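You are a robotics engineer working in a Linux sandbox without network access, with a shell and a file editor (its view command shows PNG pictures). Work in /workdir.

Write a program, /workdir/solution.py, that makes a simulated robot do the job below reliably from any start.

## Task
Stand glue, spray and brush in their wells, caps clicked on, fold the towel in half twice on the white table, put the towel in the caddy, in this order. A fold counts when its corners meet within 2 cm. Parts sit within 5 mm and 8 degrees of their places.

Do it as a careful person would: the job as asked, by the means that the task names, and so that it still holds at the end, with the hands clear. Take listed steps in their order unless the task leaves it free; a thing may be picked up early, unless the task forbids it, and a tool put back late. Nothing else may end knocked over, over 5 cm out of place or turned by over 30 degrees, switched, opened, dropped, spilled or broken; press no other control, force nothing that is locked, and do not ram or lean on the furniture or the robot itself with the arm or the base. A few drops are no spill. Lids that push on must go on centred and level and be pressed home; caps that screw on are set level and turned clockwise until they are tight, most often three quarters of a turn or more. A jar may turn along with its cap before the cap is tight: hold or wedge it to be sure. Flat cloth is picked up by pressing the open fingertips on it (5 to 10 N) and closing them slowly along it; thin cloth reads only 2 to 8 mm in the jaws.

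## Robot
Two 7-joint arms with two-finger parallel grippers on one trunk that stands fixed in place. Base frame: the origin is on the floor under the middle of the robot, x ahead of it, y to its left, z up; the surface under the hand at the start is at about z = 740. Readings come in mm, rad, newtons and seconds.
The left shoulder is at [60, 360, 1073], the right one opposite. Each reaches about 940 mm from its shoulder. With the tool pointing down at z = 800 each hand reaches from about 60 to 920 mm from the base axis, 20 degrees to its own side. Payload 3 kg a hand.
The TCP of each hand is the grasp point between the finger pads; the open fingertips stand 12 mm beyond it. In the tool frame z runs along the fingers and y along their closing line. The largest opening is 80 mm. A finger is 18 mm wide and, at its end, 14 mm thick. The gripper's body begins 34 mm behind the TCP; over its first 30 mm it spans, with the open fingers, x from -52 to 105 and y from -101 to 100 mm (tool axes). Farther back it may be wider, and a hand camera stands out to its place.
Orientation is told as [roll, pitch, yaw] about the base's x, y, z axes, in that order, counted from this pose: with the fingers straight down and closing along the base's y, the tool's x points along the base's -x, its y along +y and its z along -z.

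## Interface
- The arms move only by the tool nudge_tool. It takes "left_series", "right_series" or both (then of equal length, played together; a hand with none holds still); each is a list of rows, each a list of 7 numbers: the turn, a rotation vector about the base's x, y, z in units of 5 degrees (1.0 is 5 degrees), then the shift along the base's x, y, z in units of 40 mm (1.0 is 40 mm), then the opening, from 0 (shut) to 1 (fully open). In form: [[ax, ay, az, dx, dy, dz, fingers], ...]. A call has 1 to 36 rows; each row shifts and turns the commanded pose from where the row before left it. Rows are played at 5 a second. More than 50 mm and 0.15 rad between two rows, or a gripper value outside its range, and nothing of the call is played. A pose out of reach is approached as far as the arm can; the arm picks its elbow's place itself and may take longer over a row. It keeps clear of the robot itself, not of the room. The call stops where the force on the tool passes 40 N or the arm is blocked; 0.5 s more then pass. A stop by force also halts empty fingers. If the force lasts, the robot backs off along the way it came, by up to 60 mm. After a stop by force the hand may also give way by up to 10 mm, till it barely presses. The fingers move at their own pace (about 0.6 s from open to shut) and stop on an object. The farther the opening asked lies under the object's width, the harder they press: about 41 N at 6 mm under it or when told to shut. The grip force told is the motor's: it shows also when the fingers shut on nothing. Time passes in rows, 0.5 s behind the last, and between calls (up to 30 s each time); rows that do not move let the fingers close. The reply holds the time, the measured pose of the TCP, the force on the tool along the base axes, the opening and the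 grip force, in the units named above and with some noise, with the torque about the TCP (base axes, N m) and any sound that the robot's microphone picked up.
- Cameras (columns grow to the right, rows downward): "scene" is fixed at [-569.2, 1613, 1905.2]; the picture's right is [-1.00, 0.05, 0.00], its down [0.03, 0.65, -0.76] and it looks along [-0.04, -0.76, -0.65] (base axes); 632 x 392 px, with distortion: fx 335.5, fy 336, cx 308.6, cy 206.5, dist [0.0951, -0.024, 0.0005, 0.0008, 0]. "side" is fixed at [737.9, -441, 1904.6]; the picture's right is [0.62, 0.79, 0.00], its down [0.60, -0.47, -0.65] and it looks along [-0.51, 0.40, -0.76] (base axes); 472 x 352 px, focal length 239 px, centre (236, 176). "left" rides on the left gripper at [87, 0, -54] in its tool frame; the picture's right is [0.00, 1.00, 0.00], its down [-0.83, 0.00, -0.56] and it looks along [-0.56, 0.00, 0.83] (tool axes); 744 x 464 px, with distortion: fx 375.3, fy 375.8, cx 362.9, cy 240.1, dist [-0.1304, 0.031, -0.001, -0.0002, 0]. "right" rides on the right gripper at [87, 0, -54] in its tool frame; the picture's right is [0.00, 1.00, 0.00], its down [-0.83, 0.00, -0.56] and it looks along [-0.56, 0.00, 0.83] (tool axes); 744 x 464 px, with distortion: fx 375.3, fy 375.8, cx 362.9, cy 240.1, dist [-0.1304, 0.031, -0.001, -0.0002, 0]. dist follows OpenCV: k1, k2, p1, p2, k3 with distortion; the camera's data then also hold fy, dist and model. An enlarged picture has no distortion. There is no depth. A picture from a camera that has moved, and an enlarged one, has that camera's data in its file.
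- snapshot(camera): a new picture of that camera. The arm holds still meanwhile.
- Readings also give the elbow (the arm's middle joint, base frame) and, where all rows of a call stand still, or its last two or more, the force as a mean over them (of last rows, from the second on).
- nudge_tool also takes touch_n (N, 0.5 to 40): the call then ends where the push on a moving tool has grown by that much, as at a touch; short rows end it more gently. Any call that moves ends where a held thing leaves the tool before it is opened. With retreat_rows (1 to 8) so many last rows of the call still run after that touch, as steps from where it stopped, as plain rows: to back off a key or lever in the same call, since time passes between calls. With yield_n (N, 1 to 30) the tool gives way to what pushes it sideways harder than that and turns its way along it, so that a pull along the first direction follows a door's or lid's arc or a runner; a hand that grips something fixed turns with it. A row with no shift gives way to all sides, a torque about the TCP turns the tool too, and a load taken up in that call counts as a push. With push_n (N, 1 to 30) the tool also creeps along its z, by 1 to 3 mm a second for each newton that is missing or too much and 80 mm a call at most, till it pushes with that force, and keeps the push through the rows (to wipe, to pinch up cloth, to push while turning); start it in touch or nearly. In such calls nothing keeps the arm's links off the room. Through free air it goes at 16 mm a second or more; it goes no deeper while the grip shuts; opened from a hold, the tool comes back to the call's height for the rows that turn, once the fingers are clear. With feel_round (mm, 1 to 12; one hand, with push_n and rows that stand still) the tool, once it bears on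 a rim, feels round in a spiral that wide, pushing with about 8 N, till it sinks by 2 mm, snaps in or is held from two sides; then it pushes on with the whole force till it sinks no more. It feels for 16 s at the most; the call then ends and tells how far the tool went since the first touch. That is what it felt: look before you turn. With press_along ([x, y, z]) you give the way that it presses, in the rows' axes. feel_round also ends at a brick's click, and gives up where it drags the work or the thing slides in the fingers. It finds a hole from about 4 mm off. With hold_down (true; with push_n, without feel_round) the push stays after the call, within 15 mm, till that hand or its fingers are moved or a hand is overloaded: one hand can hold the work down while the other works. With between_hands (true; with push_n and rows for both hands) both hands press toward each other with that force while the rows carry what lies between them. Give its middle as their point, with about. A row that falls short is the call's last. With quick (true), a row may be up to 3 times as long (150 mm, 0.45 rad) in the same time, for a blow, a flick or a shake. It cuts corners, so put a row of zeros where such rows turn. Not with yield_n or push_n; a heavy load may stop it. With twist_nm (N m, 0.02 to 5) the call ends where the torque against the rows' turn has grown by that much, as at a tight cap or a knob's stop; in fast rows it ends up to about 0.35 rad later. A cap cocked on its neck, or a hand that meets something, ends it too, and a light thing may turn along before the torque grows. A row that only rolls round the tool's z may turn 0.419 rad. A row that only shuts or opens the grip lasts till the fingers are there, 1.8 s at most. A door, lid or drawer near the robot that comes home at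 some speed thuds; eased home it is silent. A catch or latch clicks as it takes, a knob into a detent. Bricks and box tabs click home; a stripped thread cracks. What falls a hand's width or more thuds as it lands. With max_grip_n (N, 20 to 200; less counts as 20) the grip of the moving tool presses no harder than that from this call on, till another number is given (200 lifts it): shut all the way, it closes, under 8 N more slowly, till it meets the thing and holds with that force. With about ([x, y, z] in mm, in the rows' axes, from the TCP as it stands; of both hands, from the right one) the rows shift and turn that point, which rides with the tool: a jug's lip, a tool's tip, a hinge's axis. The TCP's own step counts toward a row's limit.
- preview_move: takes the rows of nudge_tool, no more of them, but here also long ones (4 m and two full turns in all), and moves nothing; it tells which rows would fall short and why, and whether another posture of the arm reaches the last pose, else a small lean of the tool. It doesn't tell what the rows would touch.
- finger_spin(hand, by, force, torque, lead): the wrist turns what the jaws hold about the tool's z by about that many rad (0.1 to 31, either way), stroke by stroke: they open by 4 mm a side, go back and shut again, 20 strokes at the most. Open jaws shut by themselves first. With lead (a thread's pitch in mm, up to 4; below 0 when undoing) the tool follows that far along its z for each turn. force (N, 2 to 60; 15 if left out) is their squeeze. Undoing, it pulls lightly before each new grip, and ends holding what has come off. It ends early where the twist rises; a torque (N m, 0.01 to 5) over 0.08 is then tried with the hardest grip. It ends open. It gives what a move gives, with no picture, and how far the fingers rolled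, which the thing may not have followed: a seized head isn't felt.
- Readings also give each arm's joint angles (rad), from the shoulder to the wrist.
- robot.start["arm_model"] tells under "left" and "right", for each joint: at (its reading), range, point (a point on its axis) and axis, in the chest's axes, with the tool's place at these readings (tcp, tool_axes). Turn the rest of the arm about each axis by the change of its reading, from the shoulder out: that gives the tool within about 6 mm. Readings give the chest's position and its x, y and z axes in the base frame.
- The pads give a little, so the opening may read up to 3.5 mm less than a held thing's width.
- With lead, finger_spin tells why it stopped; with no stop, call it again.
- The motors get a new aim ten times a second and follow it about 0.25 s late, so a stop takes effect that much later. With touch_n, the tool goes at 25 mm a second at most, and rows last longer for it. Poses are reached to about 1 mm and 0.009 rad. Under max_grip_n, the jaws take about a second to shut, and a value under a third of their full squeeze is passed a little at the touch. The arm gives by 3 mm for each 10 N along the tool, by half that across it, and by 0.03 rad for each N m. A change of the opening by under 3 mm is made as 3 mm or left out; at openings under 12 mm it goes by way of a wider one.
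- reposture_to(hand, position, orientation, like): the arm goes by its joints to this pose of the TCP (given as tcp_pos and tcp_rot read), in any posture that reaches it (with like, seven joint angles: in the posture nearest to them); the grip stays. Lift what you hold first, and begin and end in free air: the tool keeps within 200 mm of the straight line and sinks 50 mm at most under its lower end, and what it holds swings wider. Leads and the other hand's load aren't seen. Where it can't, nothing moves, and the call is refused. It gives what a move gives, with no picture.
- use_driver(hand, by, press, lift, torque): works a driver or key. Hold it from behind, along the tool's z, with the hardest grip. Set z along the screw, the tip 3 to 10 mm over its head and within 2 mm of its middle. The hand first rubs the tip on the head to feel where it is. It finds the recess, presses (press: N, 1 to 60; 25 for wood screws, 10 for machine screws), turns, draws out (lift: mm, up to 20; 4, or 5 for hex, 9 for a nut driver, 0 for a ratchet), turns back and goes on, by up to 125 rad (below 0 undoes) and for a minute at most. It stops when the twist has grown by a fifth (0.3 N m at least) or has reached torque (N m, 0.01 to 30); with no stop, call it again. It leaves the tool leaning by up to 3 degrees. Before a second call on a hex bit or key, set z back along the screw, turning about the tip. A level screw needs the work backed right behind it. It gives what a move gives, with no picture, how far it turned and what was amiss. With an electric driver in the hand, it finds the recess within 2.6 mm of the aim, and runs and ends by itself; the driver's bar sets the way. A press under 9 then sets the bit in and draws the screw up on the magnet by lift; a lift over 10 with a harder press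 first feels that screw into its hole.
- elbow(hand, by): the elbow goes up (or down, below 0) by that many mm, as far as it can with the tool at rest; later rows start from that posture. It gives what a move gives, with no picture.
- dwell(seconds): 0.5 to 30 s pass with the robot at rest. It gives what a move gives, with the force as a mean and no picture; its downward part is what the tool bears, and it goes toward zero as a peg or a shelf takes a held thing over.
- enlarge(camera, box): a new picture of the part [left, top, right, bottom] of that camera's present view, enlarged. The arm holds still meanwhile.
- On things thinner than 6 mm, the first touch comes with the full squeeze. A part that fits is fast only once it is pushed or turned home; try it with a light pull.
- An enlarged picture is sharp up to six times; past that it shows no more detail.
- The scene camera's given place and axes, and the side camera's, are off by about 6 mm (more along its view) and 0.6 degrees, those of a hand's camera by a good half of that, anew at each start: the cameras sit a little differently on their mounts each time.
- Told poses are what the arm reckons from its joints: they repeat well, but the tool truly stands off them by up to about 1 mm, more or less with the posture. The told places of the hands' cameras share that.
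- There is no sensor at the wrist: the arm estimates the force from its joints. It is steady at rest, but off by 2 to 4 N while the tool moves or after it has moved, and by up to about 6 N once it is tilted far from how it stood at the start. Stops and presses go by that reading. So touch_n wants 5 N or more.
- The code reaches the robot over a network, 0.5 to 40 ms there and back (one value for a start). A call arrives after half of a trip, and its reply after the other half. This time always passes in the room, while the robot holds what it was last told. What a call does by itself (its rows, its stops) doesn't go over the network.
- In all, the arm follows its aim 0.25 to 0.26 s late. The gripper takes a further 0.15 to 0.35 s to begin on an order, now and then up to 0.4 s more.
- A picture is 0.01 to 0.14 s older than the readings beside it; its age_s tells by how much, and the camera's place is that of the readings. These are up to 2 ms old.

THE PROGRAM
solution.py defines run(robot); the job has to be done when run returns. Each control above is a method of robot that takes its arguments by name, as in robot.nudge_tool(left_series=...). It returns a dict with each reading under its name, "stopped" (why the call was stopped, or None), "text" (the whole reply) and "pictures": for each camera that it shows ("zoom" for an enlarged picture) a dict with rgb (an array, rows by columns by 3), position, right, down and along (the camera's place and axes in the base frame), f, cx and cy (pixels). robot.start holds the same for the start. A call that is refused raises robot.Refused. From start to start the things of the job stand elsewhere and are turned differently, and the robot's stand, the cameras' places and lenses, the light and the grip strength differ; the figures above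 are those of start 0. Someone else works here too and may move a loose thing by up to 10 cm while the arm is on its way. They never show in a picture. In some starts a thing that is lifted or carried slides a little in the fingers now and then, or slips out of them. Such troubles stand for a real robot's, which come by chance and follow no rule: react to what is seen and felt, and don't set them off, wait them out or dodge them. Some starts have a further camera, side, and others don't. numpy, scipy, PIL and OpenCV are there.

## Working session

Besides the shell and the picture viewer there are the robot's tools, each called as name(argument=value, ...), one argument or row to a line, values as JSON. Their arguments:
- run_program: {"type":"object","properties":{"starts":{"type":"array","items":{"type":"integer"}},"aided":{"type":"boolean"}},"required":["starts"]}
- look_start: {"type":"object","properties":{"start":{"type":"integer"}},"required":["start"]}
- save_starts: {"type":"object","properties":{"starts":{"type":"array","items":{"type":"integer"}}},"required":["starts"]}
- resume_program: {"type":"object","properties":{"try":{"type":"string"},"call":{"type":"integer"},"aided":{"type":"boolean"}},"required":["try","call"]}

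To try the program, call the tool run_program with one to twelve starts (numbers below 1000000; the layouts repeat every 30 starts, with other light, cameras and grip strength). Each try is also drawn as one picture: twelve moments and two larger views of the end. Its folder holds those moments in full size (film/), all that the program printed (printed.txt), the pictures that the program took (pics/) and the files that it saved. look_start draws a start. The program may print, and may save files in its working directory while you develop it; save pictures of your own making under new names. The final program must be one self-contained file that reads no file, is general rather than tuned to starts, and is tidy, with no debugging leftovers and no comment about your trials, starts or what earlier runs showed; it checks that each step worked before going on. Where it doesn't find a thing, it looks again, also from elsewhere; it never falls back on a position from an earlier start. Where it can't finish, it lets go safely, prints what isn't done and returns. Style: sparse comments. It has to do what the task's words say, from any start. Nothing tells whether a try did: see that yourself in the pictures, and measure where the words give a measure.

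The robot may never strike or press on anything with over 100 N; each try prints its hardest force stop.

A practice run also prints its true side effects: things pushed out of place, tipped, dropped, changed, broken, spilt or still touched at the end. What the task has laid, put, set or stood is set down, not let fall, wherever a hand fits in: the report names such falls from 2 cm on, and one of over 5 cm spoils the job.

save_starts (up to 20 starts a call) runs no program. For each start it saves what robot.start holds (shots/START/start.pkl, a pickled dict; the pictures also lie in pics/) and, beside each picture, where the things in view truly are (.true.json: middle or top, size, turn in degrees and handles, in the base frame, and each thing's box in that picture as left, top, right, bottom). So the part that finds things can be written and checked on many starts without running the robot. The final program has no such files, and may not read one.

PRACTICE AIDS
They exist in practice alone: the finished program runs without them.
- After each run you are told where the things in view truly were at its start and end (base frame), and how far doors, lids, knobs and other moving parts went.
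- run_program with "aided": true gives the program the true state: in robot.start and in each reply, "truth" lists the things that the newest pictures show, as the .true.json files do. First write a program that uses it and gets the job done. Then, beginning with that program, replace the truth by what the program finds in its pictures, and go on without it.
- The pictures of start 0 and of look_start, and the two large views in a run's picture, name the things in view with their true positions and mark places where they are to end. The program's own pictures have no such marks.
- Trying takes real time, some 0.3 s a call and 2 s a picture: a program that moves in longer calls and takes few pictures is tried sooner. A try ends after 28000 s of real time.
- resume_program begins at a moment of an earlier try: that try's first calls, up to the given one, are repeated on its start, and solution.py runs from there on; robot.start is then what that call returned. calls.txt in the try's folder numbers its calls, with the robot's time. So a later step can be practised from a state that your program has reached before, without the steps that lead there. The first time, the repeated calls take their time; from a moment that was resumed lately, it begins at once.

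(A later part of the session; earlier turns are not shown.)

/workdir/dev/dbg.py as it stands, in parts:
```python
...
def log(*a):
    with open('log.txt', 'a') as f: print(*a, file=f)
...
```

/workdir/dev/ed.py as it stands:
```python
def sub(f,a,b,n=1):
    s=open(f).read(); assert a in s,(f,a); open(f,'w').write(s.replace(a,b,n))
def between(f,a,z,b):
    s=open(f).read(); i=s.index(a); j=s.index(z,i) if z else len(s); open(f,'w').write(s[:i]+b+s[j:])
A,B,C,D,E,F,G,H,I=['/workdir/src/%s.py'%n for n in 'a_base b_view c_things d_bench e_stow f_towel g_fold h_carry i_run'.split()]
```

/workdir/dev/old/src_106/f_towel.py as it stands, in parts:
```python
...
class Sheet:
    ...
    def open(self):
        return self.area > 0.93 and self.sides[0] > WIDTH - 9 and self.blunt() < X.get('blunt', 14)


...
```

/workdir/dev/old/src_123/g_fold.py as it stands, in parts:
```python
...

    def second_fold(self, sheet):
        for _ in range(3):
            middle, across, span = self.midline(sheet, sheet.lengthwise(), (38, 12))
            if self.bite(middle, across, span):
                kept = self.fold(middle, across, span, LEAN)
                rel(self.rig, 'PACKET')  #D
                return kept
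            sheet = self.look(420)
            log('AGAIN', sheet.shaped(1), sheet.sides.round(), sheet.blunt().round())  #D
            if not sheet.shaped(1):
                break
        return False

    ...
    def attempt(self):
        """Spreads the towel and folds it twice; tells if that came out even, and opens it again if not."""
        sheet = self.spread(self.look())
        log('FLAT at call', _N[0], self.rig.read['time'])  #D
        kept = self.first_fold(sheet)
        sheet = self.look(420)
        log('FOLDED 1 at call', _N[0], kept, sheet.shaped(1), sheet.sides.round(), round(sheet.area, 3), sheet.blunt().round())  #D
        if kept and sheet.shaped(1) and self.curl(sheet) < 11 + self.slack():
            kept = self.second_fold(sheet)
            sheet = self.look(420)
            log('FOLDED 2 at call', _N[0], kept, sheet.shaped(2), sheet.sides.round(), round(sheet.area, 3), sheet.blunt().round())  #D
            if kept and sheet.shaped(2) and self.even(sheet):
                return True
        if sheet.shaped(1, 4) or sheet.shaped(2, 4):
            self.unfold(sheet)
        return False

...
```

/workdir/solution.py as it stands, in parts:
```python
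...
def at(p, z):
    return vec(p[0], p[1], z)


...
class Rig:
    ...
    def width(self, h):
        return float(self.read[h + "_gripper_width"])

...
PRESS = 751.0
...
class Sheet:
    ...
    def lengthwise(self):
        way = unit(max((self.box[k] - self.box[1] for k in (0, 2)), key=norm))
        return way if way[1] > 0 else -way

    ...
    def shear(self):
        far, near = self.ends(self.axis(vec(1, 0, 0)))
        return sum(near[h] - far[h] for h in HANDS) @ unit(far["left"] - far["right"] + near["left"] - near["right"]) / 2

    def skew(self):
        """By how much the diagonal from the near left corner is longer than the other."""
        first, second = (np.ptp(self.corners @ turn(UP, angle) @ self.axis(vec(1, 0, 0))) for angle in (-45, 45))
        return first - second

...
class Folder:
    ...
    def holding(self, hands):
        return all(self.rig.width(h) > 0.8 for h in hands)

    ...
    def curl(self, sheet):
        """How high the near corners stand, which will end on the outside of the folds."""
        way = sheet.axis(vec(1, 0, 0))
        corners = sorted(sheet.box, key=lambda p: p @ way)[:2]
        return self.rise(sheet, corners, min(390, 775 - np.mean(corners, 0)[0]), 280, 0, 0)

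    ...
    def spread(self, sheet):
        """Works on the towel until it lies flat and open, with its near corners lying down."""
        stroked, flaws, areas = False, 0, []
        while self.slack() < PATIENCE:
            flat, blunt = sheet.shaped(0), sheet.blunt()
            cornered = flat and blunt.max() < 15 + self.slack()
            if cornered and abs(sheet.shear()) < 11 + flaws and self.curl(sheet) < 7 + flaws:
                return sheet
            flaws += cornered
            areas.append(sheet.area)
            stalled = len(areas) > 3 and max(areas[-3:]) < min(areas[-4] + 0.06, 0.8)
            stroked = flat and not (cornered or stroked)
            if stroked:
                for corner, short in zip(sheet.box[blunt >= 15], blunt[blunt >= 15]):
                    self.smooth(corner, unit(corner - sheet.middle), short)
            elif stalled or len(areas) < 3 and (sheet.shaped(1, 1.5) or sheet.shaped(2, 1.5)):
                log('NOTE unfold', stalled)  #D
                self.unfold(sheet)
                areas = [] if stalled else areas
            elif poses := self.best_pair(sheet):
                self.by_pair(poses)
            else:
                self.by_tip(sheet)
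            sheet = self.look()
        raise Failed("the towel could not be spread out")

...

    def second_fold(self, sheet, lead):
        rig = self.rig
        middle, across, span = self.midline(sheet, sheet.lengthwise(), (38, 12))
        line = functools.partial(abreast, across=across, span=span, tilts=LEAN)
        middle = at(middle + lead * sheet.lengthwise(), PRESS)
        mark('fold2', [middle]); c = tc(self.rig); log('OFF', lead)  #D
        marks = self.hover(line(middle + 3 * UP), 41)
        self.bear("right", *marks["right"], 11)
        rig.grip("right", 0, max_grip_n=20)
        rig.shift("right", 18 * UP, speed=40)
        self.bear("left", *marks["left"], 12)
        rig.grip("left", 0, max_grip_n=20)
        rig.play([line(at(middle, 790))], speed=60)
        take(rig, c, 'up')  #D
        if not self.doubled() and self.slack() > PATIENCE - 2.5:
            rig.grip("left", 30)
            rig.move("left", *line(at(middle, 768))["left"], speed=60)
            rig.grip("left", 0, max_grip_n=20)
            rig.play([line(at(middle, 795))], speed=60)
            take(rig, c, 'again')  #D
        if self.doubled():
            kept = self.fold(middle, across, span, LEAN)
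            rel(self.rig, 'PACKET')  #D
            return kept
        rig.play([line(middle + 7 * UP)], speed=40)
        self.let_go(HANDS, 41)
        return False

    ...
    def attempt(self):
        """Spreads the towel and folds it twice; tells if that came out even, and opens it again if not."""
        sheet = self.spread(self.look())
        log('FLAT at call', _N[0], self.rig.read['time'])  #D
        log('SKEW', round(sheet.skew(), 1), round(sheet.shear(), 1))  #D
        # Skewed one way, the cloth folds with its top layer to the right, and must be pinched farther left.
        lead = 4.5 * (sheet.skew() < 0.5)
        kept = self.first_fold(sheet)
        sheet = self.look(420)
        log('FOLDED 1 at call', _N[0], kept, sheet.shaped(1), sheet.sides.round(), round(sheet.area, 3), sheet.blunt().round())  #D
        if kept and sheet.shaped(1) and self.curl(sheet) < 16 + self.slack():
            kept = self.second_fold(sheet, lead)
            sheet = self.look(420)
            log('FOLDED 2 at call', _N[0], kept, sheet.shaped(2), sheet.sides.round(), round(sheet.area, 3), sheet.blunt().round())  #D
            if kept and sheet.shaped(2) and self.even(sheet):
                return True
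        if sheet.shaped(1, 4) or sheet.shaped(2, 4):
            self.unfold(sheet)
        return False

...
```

```bash
cd /workdir && cp -r src dev/old/src_124 && cat src/a_base.py; grep -n "#D" src/b_view.py src/c_things.py src/d_bench.py src/e_stow.py | cut -c1-170
```

```text
"""Stow glue, spray and brush in the caddy, fold the towel twice and lay it in the tray."""
import contextlib
import functools
import itertools
import math
import re

import cv2
import numpy as np
from scipy import ndimage
from scipy.optimize import least_squares
from scipy.spatial import cKDTree
from scipy.spatial.transform import Rotation

HANDS = ("left", "right")
SIDE = {"left": 1.0, "right": -1.0}
OTHER = {"left": "right", "right": "left"}
DOWN = np.diag([-1.0, 1.0, -1.0])
UP = np.array([0.0, 0.0, 1.0])
TABLE = 740.0
TIP = 12.0
FULL = 80.0
LENS = np.array([87.0, 0.0, -54.0])


class Failed(Exception):
    """A step that could not be brought about."""


# ---------------------------------------------------------------- geometry

def vec(*v):
    return np.array(v, float)


def norm(v):
    return float(np.linalg.norm(v))


def unit(v):
    return np.asarray(v, float) / max(norm(v), 1e-9)


def at(p, z):
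    return vec(p[0], p[1], z)


def heading(v):
    return math.degrees(math.atan2(v[1], v[0]))


def toward(degrees):
    return vec(math.cos(math.radians(degrees)), math.sin(math.radians(degrees)), 0)


def wrap(degrees, period=360.0):
    return (degrees + period / 2) % period - period / 2


def turn(axis, degrees):
    return Rotation.from_rotvec(unit(axis) * degrees, degrees=True).as_matrix()


def tool(yaw=0.0, tilt=0.0, roll=0.0):
    """Tool axes; a positive tilt swings the fingers toward the camera's side."""
    return Rotation.from_euler("xyz", [roll, tilt, yaw], degrees=True).as_matrix() @ DOWN


def twist(a, b):
    return Rotation.from_matrix(b @ a.T).as_rotvec()


def spun(rotvec):
    return Rotation.from_rotvec(rotvec).as_matrix()


def shoulder(h):
    return vec(60, 360 * SIDE[h], 1073)


def angles(h, p, axes):
    """Yaw, tilt and roll of a tool, the yaw counted within the range of that hand's wrist."""
    roll, tilt, yaw = Rotation.from_matrix(axes @ DOWN).as_euler("xyz", degrees=True)
    middle = heading(p - shoulder(h)) - 45 * SIDE[h]
    return vec(middle + wrap(yaw - middle), tilt, roll)


def stretch(h, p, axes):
    """How far the wrist has to be from the shoulder for this pose."""
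    flange = p - 210 * axes[:, 2] - shoulder(h)
    along = flange @ axes[:, 2]
    return math.hypot(norm(flange - along * axes[:, 2]) - 88, along)


def within_reach(h, p, axes, wrist=155):
    middle = heading(p - shoulder(h)) - 45 * SIDE[h]
    return 218 < stretch(h, p, axes) < 692 and abs(angles(h, p, axes)[0] - middle) < wrist


def sweep(h, start, end, count=None):
    """Poses that lead from one pose to another the way round that the wrist allows."""
    a, b = angles(h, *start), angles(h, *end)
    count = count or max(1, math.ceil(max(abs(b - a)) / 40))
    return [(start[0] + f * (end[0] - start[0]), tool(*(a + f * (b - a)))) for f in np.linspace(0, 1, count + 1)[1:]]


def climb(score, start, steps, rounds):
    """Pattern search for the best score; the steps are halved after each round."""
    best, top = vec(*start), score(vec(*start))
    for moves in (np.diag(steps) / 2 ** k for k in range(rounds)):
        for _ in range(12):
            value, trial = max(((score(best + m), best + m) for m in (*moves, *-moves)), key=lambda t: t[0])
            if value <= top:
                break
            top, best = value, trial
    return best, top


# ---------------------------------------------------------------- motion

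class Rig:
    """Absolute, straight moves on top of the robot's relative rows."""

    def __init__(self, robot):
        self.robot = robot
        self.read = robot.start
        self.aim, self.clicks = {}, 0
        self.jaw = {h: min(FULL, self.width(h)) for h in HANDS}
        self.cameras = {}
        for h in HANDS:
            self.sync(h)

    def pos(self, h):
        return vec(*self.read[h + "_tcp_pos"])

    def axes(self, h):
        return Rotation.from_euler("xyz", self.read[h + "_tcp_rot"]).as_matrix() @ DOWN

    def pose(self, h):
        return self.pos(h), self.axes(h)

    def width(self, h):
        return float(self.read[h + "_gripper_width"])

    def force(self, h):
        return vec(*self.read[h + "_wrist_force"])

    def joints(self, h):
        return vec(*self.read[h + "_joint angles"])

    def sync(self, h):
        self.aim[h] = self.pose(h)

    def call(self, name, **args):
        reply = getattr(self.robot, name)(**args)
        if "left_tcp_pos" in reply:
            self.read = reply
        self.clicks += len(re.findall("heard:.*(?:snap|click)", reply["text"]))
        return reply

    def rows(self, legs, speed, spin):
        """Rows for legs of the form {hand: (position, axes, opening)}; None keeps a value."""
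        hands = [h for h in HANDS if any(h in leg for leg in legs)]
        state = {h: (*self.aim[h], self.jaw[h]) for h in hands}
        rows = {h: [] for h in hands}
        for leg in legs:
            count, goal = leg.get("rows", 1), {}
            for h in hands:
                wish = (*leg.get(h, ()), None, None, None)
                goal[h] = tuple(old if new is None else new for old, new in zip(state[h], wish))
                count = max(count, math.ceil(norm(goal[h][0] - state[h][0]) * 5 / leg.get("speed", speed) - 1e-6),
                            math.ceil(norm(twist(state[h][1], goal[h][1])) / spin - 1e-6))
            for h in hands:
                step = [*np.degrees(twist(state[h][1], goal[h][1])) / (5 * count),
                        *(goal[h][0] - state[h][0]) / (40 * count)]
                jaws = np.linspace(state[h][2], goal[h][2], count + 1)[1:] if leg.get("slow") else [goal[h][2]] * count
                rows[h] += [[*map(float, step), float(np.clip(j / FULL, 0, 1))] for j in jaws]
            state = goal
        return rows

    def play(self, legs, speed=230.0, spin=0.145, **options):
        """Runs the legs; returns why they were stopped, or None."""
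        rows = self.rows(legs, speed, spin)
        total = len(next(iter(rows.values())))
        size = math.ceil(total / math.ceil(total / 36))
        for first in range(0, total, size):
            part = {h: r[first:first + size] for h, r in rows.items()}
            reply = self.call("nudge_tool", **{h + "_series": r for h, r in part.items()}, **options)
            stop = reply["stopped"] or ("out of reach" if "hand out of reach" in reply["text"] else None)
            last = re.search(r"stopped in row (\d+)", reply["text"])
            for h, r in part.items():
                p, axes = self.aim[h]
                for row in r:
                    p = p + 40 * vec(*row[3:6])
                    axes = Rotation.from_rotvec(5 * vec(*row[:3]), degrees=True).as_matrix() @ axes
                self.aim[h] = (p, axes)
                self.jaw[h] = FULL * r[min(int(last[1]) if last else 36, len(r)) - 1][6]
                astray = norm(p - self.pos(h)) > 8 + 0.5 * norm(self.force(h))
                if astray and not stop and "push_n" not in options: log('NOTE desync', h, (p - self.pos(h)).round())  #D
                if stop or astray or "push_n" in options:
                    self.sync(h)
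            if stop:
                return stop
        return None

    def move(self, h, p=None, axes=None, jaw=None, **options):
        return self.play([{h: (p, axes, jaw)}], **options)

    def shift(self, h, by, **options):
        return self.move(h, self.aim[h][0] + by, **options)

    def grip(self, h, jaw, **options):
        self.play([{h: (None, None, jaw)}], **options)
        return self.width(h)

    def wait(self, seconds):
        self.call("dwell", seconds=seconds)

    def can(self, legs, stride=1e4):
        """Whether the arms could play the legs; short strides tell it more surely."""
        rows = self.rows(legs, 5 * stride, stride / 300)
        try:
            return "every row is in reach" in self.call("preview_move", **{h + "_series": r for h, r in rows.items()})["text"]
        except self.robot.Refused:
            return False

    def reaches(self, h, poses):
        return self.can([{h: pose} for pose in poses])

    def route(self, h, start, end, height):
        """Up to a height, across and down."""
        over = [(at(p, max(p[2], height)), axes) for p, axes in (start, end)]
        poses = [over[0], *sweep(h, *over), end]
        return [b for a, b in zip([start, *poses], poses) if norm(a[0] - b[0]) + norm(twist(a[1], b[1])) > 1e-4] or [end]

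    def straighten(self, h):
        """Brings an empty arm's elbow back on top once the shoulder has wandered round."""
        for attempt in range(2):
            if abs(self.joints(h)[2]) < 1.1:
                return
            if attempt:
                self.stand_by(h)
            self.move(h, at(self.aim[h][0], max(self.aim[h][0][2], 960)))
            p, axes = self.aim[h]
            swing, yaw = np.radians([-heading(p - shoulder(h)), angles(h, p, axes)[0]]) * SIDE[h]
            with contextlib.suppress(self.robot.Refused):
                self.call("reposture_to", hand=h, position=self.read[h + "_tcp_pos"], orientation=self.read[h + "_tcp_rot"],
                          like=[float(swing), 0.3, 0, 2.2, 0, 0.9, float(swing + yaw)])
            log('NOTE straightened', h, attempt, self.joints(h).round(1))  #D
            self.sync(h)

    def travel(self, h, p, axes, jaw=None, height=910.0, **options):
        for _ in range(3):
            legs = [{h: pose} for pose in self.route(h, self.aim[h], (p, axes), height)]
            legs[min(1, len(legs) - 1)][h] += (jaw,)
            stop = self.play(legs, **options)
            if not stop:
                return
            if stop != "out of reach" or not self.separate():
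                break
        self.shift(h, 30 * UP, speed=60)
        raise Failed(f"the {h} hand was stopped on its way: {stop}")

    def separate(self):
        """Draws raised hands apart if the arms may be in each other's way; tells if it did."""
        close = self.pos("left")[1] - self.pos("right")[1] < 300
        raised = [h for h in HANDS if close and self.pos(h)[2] > 880]
        log('NOTE separate', raised)  #D
        for h in raised:
            self.shift(h, (0, 60 * SIDE[h], 0))
        return bool(raised)

    def stand_by(self, h):
        p = vec(430, 280, 1000) if h == "left" else vec(450, -480, 980)
        if norm(self.aim[h][0] - p) > 5:
            self.travel(h, p, tool(-90 * SIDE[h]), FULL, height=930)

    def glide(self, poses):
        """Legs that take the hands to their poses together, each in a straight line."""
        return [dict(zip(poses, step)) for step in zip(*(sweep(h, self.aim[h], poses[h], 4) for h in poses))]

    def set_down(self):
        """Sets down what the hands still hold and takes them up."""
        for h in HANDS:
            self.sync(h)
        holding = [h for h in HANDS if self.jaw[h] < 1 and self.width(h) > 0.8]
        if holding:
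            drop = min(self.aim[h][0][2] for h in holding) - TABLE - TIP
            self.play([{h: (self.aim[h][0] - drop * UP,) for h in holding}], touch_n=7)
            self.play([{h: (None, None, self.width(h) + 20) for h in holding}])
        self.play([{h: (at(p, max(p[2], 910)),) for h, (p, _) in self.aim.items()}], speed=100)

    def park(self, h):
        self.straighten(h)
        self.travel(h, vec(330, 560 * SIDE[h], 1020), tool(), FULL)

    def look(self, h):
        self.wait(0.5)
        view = View(self.call("snapshot", camera=h)["pictures"][h])
        if h not in self.cameras:
            self.cameras[h] = Camera(view, *self.pose(h))
        return self.cameras[h].placed(view, *self.pose(h), self.width(h))
src/b_view.py:109:        log('  tune', good.sum(), len(good), (z[:6] * self.SPREAD * (1, 1, 1, 57, 57, 57)).round(2), z[6:].round(1))  #D
src/c_things.py:87:        log('  caddy', good, np.sum(seen & used), caddy.pose.round(1))  #D
src/c_things.py:114:        log('  find', round(outer, 2), round(wells, 2), caddy.pose.round())  #D
src/c_things.py:252:        log('  shows', round(colours, 2), found.sum(), seen.sum())  #D
src/c_things.py:330:            log('  hollow', cap.name, way, round(facing, 2), round(float(hollow), 2))  #D
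src/c_things.py:367:    log('  agree', name, round(agreement(thing, views, hidden), 2), np.round(q))  #D
src/e_stow.py:67:            log('  stowed?', name, np.round(list(options.values()), 2))  #D
src/e_stow.py:79:        log('  found', name, thing and (thing.centre().round(1), round(thing.lean()), round(heading(thing.axes[:, 2]))))  #D
src/e_stow.py:167:                    log('  plan', ways.__name__, h, angles(h, *pick).round(), angles(h, *place).round())  #D
src/e_stow.py:194:        log('  pre', name, (seen.p - thing.p).round(1), round(agreement(seen, [view], [hidden]), 2)); cmp(rig, seen); show(view, [seen], None, 'pre')  #
src/e_stow.py:209:        cmp(rig, self.held); show(view, [self.held], None, 'held')  #D
src/e_stow.py:241:        log('  gauge', (now.p - held.p).round(1), round(np.degrees(norm(twist(held.axes, now.axes))), 1), round(agreement(held, [view], [blank]), 2), ro
src/e_stow.py:243:        if moved: log('  support', round(held.support(view, now), 2))  #D
src/e_stow.py:245:            log('NOTE slid', (now.p - held.p).round(0), round(np.degrees(norm(twist(held.axes, now.axes))))); cmp(self.rig, now)  #D
src/e_stow.py:267:                log('NOTE no well')  #D
src/e_stow.py:276:        log('  bottle', (seen.p - bottle.p).round(1), round(agreement(seen, [view], [hidden]), 2))  #D
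src/e_stow.py:290:        log('  off', (self.held.p - foot).round(1), round(self.held.lean(), 1)); cmp(rig, self.held, True)  #D
src/e_stow.py:294:        log('  left', round(self.held.p[2] - foot[2], 1))  #D
src/e_stow.py:308:            log('NOTE felt', round(self.held.p[2] - foot[2], 1))  #D
src/e_stow.py:365:        log('NOTE pressed', self.rig.clicks - clicks, name in self.seated)  #D
src/e_stow.py:378:        log('NOTE draw out', thing.name)  #D
src/e_stow.py:383:        log('NOTE right brush', top.round()); tr(self.rig, 'brush')  #D
src/e_stow.py:385:        tr(self.rig, 'brush')  #D
src/e_stow.py:423:            log('=== ', name)  #D
src/e_stow.py:427:                log('TROUBLE', trouble); tr(self.rig, name)  #D
```

```bash
cd /workdir && cat > /tmp/e.py <<'EOF'
exec(open('/workdir/dev/ed.py').read())
sub(G,"def second_fold(self, sheet, lead):","def second_fold(self, sheet):")
sub(G,"middle = at(middle + lead * sheet.lengthwise(), PRESS)","middle = at(middle, PRESS)")
sub(G,"; log('OFF', lead)  #D","  #D")
sub(G,"""        # Skewed one way, the cloth folds with its top layer to the right, and must be pinched farther left.
        lead = 4.5 * (sheet.skew() < 0.5)
""","")
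sub(G,"self.second_fold(sheet, lead)","self.second_fold(sheet)")
sub(F,"""            if cornered and abs(sheet.shear()) < 11 + flaws and self.curl(sheet) < 7 + flaws:
""","""            log('FLAT?', flat, cornered, flaws, round(sheet.skew(), 1), round(sheet.shear(), 1))  #D
            # Skewed the wrong way, the cloth folds with its layers offset so that the second pinch misses the lower one.
            if cornered and abs(sheet.shear()) < 11 + flaws and sheet.skew() > 1.5 - flaws / 2 and self.curl(sheet) < 7 + flaws:
""")
sub(F,"return all(self.rig.width(h) > 0.8 for h in hands)","return all(self.rig.width(h) > (0.8 if self.rig.read[h + \"_grip_force\"] > 15 else 1.55) for h in hands)")
EOF
python3 /tmp/e.py
cat > dev/final.sh <<'EOF'
#!/bin/bash
cd /workdir; cat src/*.py | grep -v '#D$' > solution.py; python3 dev/lint.py solution.py; python3 -m py_compile solution.py && wc solution.py
python3 -m pyflakes solution.py 2>/dev/null
grep -nE "\blog\(|\bX\[|\btc\(|\brel\(|\btake\(|_N\[|#D|\bmark\(" solution.py
EOF
bash dev/final.sh; cat dev/lint.py; cat dev/full.py; cat dev/dbg.py | head -80
```

```text
NO ATTR held setter 1012
  2163  13588 108821 solution.py
377:        light, normals = np.log(view.image.max(2) + 0.05), self.PADS[:, 3:]
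539:        light = np.where(view.open, np.log(view.image.mean(2) + 0.05), np.nan).astype(np.float32)
800:        light = np.where(view.open, np.log(view.image.mean(2) + 0.02), np.nan).astype(np.float32)
871:    light = cv2.GaussianBlur(np.log(view.image.mean(2) + 0.05), (0, 0), 1.2)
1154:    def take(self, thing, pick):
1293:        self.take(thing, pick)
1349:            self.take(thing, plan[0])
1448:        light = cv2.GaussianBlur(np.log(self.view.sample(self.view.image, chart.points(TABLE + 5)).mean(2) + 0.02), (0, 0), 1.5)
import symtable, builtins, sys, ast
src=open(sys.argv[1]).read(); top=symtable.symtable(src,'s','exec')
defined={s.get_name() for s in top.get_symbols() if s.is_assigned() or s.is_imported() or s.is_namespace()}|set(dir(builtins))
used=set()
def walk(t):
    for s in t.get_symbols():
        if s.is_referenced() and (s.is_global() or t is top):
            used.add(s.get_name())
            if s.get_name() not in defined: print('UNDEFINED',s.get_name(),'in',t.get_name())
    for c in t.get_children(): walk(c)
walk(top)
tree=ast.parse(src)
attrs={n.attr for n in ast.walk(tree) if isinstance(n,ast.Attribute) and isinstance(n.ctx,ast.Store)}|{n.name for n in ast.walk(tree) if isinstance(n,ast.FunctionDef)}|{t.id for c in ast.walk(tree) if isinstance(c,ast.ClassDef) for n in c.body if isinstance(n,ast.Assign) for t in ast.walk(n) if isinstance(t,ast.Name)}
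for n in ast.walk(tree):
    if isinstance(n,ast.Attribute) and isinstance(n.ctx,ast.Load):
        b=n.value; name=b.id if isinstance(b,ast.Name) else b.attr if isinstance(b,ast.Attribute) else ''
        if name in ('self','rig','bench','g','f','b','sheet','view','caddy','thing','held','tip') and n.attr not in attrs and n.attr not in ('round','mean','max','min','T','tolist','copy','astype','shape','sum','write'): print('NO ATTR',name,n.attr,n.lineno)
if len(sys.argv)>2:
    loads={n.attr for n in ast.walk(tree) if isinstance(n,ast.Attribute) and isinstance(n.ctx,ast.Load)}
    print('unused:',sorted((defined-set(dir(builtins))-used)|(attrs-loads-used-{n.id for n in ast.walk(tree) if isinstance(n,ast.Name) and isinstance(n.ctx,ast.Load)})))

_job = run
def run(robot):
    try: _job(robot)
    except Exception:
        import traceback; log('CRASH', traceback.format_exc()[-600:].replace('\n', ' | '))

import time as _time, pickle as _pickle
def log(*a):
    with open('log.txt', 'a') as f: print(*a, file=f)
_call = Rig.call
_N = [0]
LAST = {}
def _dbg_call(self, name, **args):
    t = _time.time()
    L = _call(self, name, **args)
    _N[0] += 1
    if L.get('truth'):
        LAST.update({t_['name'] + ('T' if 'top' in t_ else ''): t_ for t_ in L['truth']})
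    s = '#%d %s w%.1f' % (_N[0], name, _time.time() - t)
    if 'time' in L:
        s += ' t%.1f' % L['time']
        for h in HANDS:
            if h + '_series' in args or args.get('hand') == h or name == 'dwell':
                s += ' | %s %s r%s F%s w%.1f g%.0f' % (h[0].upper(), L[h + '_tcp_pos'], np.round(np.degrees(L[h + '_tcp_rot'])).astype(int).tolist(), L[h + '_wrist_force'], L[h + '_gripper_width'], L[h + '_grip_force'])
                if abs(L[h + '_joint angles'][2]) > 0.9: s += ' J%s E%d' % (np.round(L[h + '_joint angles'][:3], 1).tolist(), L[h + '_elbow'][1])
        known = ('stops so far', 'time', 'left_', 'right_', 'chest', 'left joints allow', 'right joints allow')
        extra = [l for l in L['text'].split('\n') if not l.startswith(known)]
        if 'out of reach' in L['text']: s += ' elbows %s %s joints %s %s' % (L['left_elbow'], L['right_elbow'], L['left_joint angles'], L['right_joint angles'])
        if extra: s += ' !! ' + ' / '.join(extra)
    elif name == 'preview_move':
        s += ' ' + L['text']
    else:
        s += ' ' + str(args)
    log(s)
    return L
Rig.call = _dbg_call
def corners(rig, cam='scene', fresh=True):
    if fresh: rig.call('snapshot', camera=cam)
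    t = LAST.get('towel')
    if t is None: return None
    log('   own', [[int(v) for v in c] for c in t['own_corners']], 'open', t.get('lies_open'), 'top', t.get('top_z'), {k: v for k, v in t.items() if k not in ('own_corners', 'lies_open', 'top_z', 'name', 'corners', 'centre')})
    return np.array(t['own_corners'])
TN = {'glue': 'glue stick', 'spray': 'bed spray', 'brush': 'nozzle brush'}
def tr(g, name, fresh=True):
    if 'truth' not in g.robot.start: return
    if fresh: g.call('snapshot', camera='side' if 'side' in g.robot.start['pictures'] else 'scene')
    t = LAST.get(TN.get(name, name)); c = LAST.get('caddyT')
    if t and c: log('   TRUE', name, t['centre'], 'tilt', t.get('tilt'), 'yaw', t.get('yaw'), '| caddy', c['top'], c['yaw'])
def show(v, things, caddy, tag):
    k = 2; im = cv2.resize(v.rgb, None, fx=k, fy=k, interpolation=cv2.INTER_CUBIC)
    for t in things:
        if t is None: continue
        pts, _ = t.contour(v)
        for p in v.project(t.place(pts)): cv2.circle(im, (int((p[0] + .5) * k), int((p[1] + .5) * k)), 1, (255, 255, 0), -1)
    if caddy:
        for p in v.project(caddy.points(v)): cv2.circle(im, (int((p[0] + .5) * k), int((p[1] + .5) * k)), 1, (0, 255, 0), -1)
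    cv2.imwrite('dbg_%03d_%s.jpg' % (_N[0], tag), im[..., ::-1])
def cmp(g, thing, well=False):
    if 'truth' not in g.robot.start: return
    g.call('snapshot', camera='scene'); t = LAST.get(TN.get(thing.name, thing.name))
    if t: log('   ERR', thing.name, (thing.place((0, 0, (thing.height + thing.parts[0][1][:, 2].min()) / 2)) - t['centre']).round(1), 'lean', round(thing.lean(), 1), 'true', t.get('tilt'), t.get('up', ''))
```

```bash
cd /workdir && ls runs | tail -3; d=$(ls -d runs/124_* | head -1); ls $d; ls $d/pics | wc -l; ls $d/pics | tail -3; sed -n 20,32p $d/calls.txt | cut -c1-260; python3 dev/lint.py solution.py u; nproc
```

```text
124_start74
124_start81
124_start86
calls.txt
film
film.png
log.txt
pics
printed.txt
solution.py
top_01.jpg
top_02.jpg
top_03.jpg
top_04.jpg
top_05.jpg
top_06.jpg
top_07.jpg
top_08.jpg
top_09.jpg
top_10.jpg
top_11.jpg
top_12.jpg
top_13.jpg
70
283_scene.png
291_right.json
291_right.png
20 36.8 s nudge_tool
21 37.9 s nudge_tool
22 40.6 s nudge_tool
23 43.0 s nudge_tool
24 44.0 s dwell
25 44.0 s snapshot
26 44.4 s preview_move
27 48.4 s nudge_tool
28 49.3 s nudge_tool
29 50.0 s nudge_tool
30 51.1 s nudge_tool
31 52.2 s nudge_tool
32 55.7 s nudge_tool
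NO ATTR held setter 1012
unused: ['__init__', 'run']
2
```

```bash
cd /workdir && for d in runs/124_start74 runs/124_start81 $(ls -d runs/12[0-3]_* | tail -4); do echo $d $(grep -c snapshot $d/calls.txt) $(ls $d/pics/*.png | wc -l) $(wc -l < $d/calls.txt) $(ls $d/pics | head -1); done; cat runs/124_start74/printed.txt | head; cat src/d_bench.py src/e_stow.py | grep -v '#D$' | sed -n 1,140p
```

```text
runs/124_start74 20 24 143 000_left.json
runs/124_start81 22 26 218 000_left.json
runs/123_start69 3 7 30 000_left.json
runs/123_start72 22 26 154 000_left.json
runs/123_start81 16 20 90 000_left.json
runs/123_start89 13 17 171 000_left.json


# ---------------------------------------------------------------- the table and what is on it

ORDER = ("glue", "spray", "brush", "glue cap", "spray cap")
DEPTH = 580.0  # of the strip of table that is used


@functools.cache
def hand_points(opening):
    """Points on the skin of the fingers, gripper, camera and wrist, in the tool's axes."""
    near = opening / 2
    boxes = [(-32, 32, -101, 101, -105, -34), (-53, -30, -19, 19, -82, -43), (30, 105, -22, 22, -80, -40),
             (-50, 50, -50, 50, -260, -105)]
    for s in (-1, 1):
        boxes += [(-9, 9, s * near, s * (near + 14), -10, TIP), (-11, 11, s * near, s * (near + 27), -34, -10)]
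    points = []
    for box in boxes:
        lines = [np.linspace(a, b, 2 + int(abs(b - a) / 14)) for a, b in zip(box[::2], box[1::2])]
        grid = np.stack(np.meshgrid(*lines, indexing="ij"), -1)
        skin = np.ones(grid.shape[:3], bool)
        skin[1:-1, 1:-1, 1:-1] = False
        points.append(grid[skin])
    return np.vstack(points)


def table_limits(view):
    """The table's near edge and where other things begin on its far and right sides, or None."""
    light = cv2.GaussianBlur(np.log(view.image.mean(2) + 0.05), (0, 0), 1.2)
    smooth = cv2.erode(((np.hypot(*np.gradient(light)) < 0.025) & view.tones["white"] & view.open).astype(np.uint8), None)
    chart = Chart(view.eye[:2] - (350, 600), view.eye[:2] + (550, 300), 4.0)
    level = chart.points(TABLE)
    found = blobs(cv2.morphologyEx(view.sample(smooth, level), cv2.MORPH_OPEN, np.ones((3, 3))), 10000)
    if not found:
        return None
    bare = found[0]
    ahead = np.where(bare, chart.x, np.nan)[:, (abs(chart.y[0] - view.eye[1]) < 80) & bare.any(0)]
    near, far = np.median(np.nanmin(ahead, 0)) - 5, np.median(np.nanmax(ahead, 0)) + 5
    towel = ndimage.binary_dilation(view.sample(view.tones["orange"].astype(np.uint8), level), iterations=8)
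    unseen = ndimage.binary_dilation(view.sample(view.open.astype(np.uint8), level) == 0, iterations=4)
    taken = ndimage.binary_opening(~bare & ~towel & ~unseen, iterations=3) & (abs(chart.x - near - 220) < 180)
    right = chart.y[taken & (chart.y < view.eye[1] - 120)].max(initial=chart.y.min())
    return (near, min(far, near + DEPTH), right) if far - near > 450 else None


class Bench:
    """What is known of the table, the caddy and its things."""

    def __init__(self, rig):
        self.rig, self.caddy = rig, None
        self.near = self.far = self.right = None
        self.done, self.loose = set(), {}

    def standing(self):
        return {name: stowed(name, self.caddy, name + " cap" in self.done) for name in WELLS if name in self.done}

    def things(self, but=None):
        return [thing for name, thing in (self.standing() | self.loose).items() if name != but]

    def headroom(self, points, things, margin=3.0):
        """How far the points stay above whatever is under them."""
        under = np.maximum.reduce([self.caddy.level(points, margin), 825 * (points[:, 1] < self.right + margin),
                                   np.minimum(TABLE + 1.4 * (points[:, 0] + margin - self.far), 1015)])
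        low = points[:, 2] < 900
        if things and low.any():
            discs = np.vstack([thing.discs() for thing in things])
            over = np.linalg.norm(points[low, None, :2] - discs[:, :2], axis=2) < discs[:, 3] + margin + 5
            under[low] = np.maximum(under[low], (over * discs[:, 2]).max(1))
        return float((points[:, 2] - under).min())

    def room(self, pose, opening, things, margin=3.0):
        return self.headroom(pose[0] + hand_points(opening) @ pose[1].T, things, margin)

    def overlook(self, h, p, height, yaw):
        """A picture from straight above a place."""
        axes = tool(yaw, 25)
        p = at(p, TABLE + height) - axes @ LENS
        while stretch(h, p, axes) > 685:
            p += 5 * unit(at(shoulder(h) - p, 0))
        self.rig.travel(h, p, axes, FULL, height=880)
        return self.rig.look(h)

    def measure_table(self):
        for x, y in ((490, -230), (450, -300), (560, -150)):
            limits = table_limits(self.overlook("right", (x, y), 580, 0))
            if limits:
                self.near, self.far, self.right = limits
                return
        raise Failed("the table was not found")

    def vantages(self, h, target, wishes):
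        """Pictures of a place, for each wish (yaw, tilt, distance) from as near that yaw as the arm allows."""
        rig, views, used = self.rig, [], []
        for yaw, tilt, distance in wishes:
            for change in (0, -30, 30, -60, 60, -90, -120, 90):
                axes = tool(SIDE[h] * (yaw + change), tilt)
                p = target - distance * axes @ vec(-0.45, 0, 0.89) - axes @ LENS
                fresh = all(abs(yaw + change - a) > 50 or tilt != b for a, b in used)
                if fresh and 300 < norm((p - shoulder(h))[:2]) < 760 and rig.reaches(h, rig.route(h, rig.aim[h], (p, axes), 910)):
                    rig.travel(h, p, axes, FULL)
                    views.append(rig.look(h))
                    used.append((yaw + change, tilt))
                    break
        return views

    def seek_caddy(self, h):
        places = [self.caddy.place((0, 30, 0))] if self.caddy else []
        for p in places + [(470, 180), (540, 380), (500, -50), (620, 200), (400, 450), (500, -300)]:
            for view in self.vantages(h, at(p, TABLE), [(0, 28, 500)]):
                caddy = find_caddy(view, self.caddy if self.done else None)
                if caddy:
                    self.caddy = caddy
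                    return
        raise Failed("the caddy was not found")

    def measure_caddy(self, h, distance=330, yaw=0):
        """Fixes the caddy's pose from two close pictures, and returns them."""
        for attempt in range(4):
            if attempt or not self.caddy:
                self.seek_caddy(h)
            wishes = [(yaw - 25 * attempt - more, 0, distance + 15 * attempt) for more in (0, 75)]
            views = self.vantages(h, self.caddy.place((0, 40, BLOCK)), wishes)
            if len(views) > 1 and not (self.done or self.rig.cameras[h].tuned):
                self.rig.cameras[h].tune(views, self.caddy)
            poses = [fit.pose for view in views if (fit := self.caddy.refined(view))]
            if len(poses) >= (1 if attempt else 2) and norm(poses[0][:2] - poses[-1][:2]) < 5 + 3 * attempt:
                self.caddy = Caddy(np.mean(poses, 0))
                return views
        raise Failed("the caddy could not be measured")


# ---------------------------------------------------------------- glue, spray, brush and caps

GRIP_HEIGHT = {"glue": 55.0, "spray": 66.0, "brush": 62.0, "glue cap": 21.0, "spray cap": 26.0}


def grasp(thing, axes, shallow, lower):
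    """The hand's pose for a grip on the thing with these axes."""
    along = GRIP_HEIGHT[thing.name] - lower
    p = thing.place((0, 0, along if thing.lean() < 135 else thing.height - along))
```

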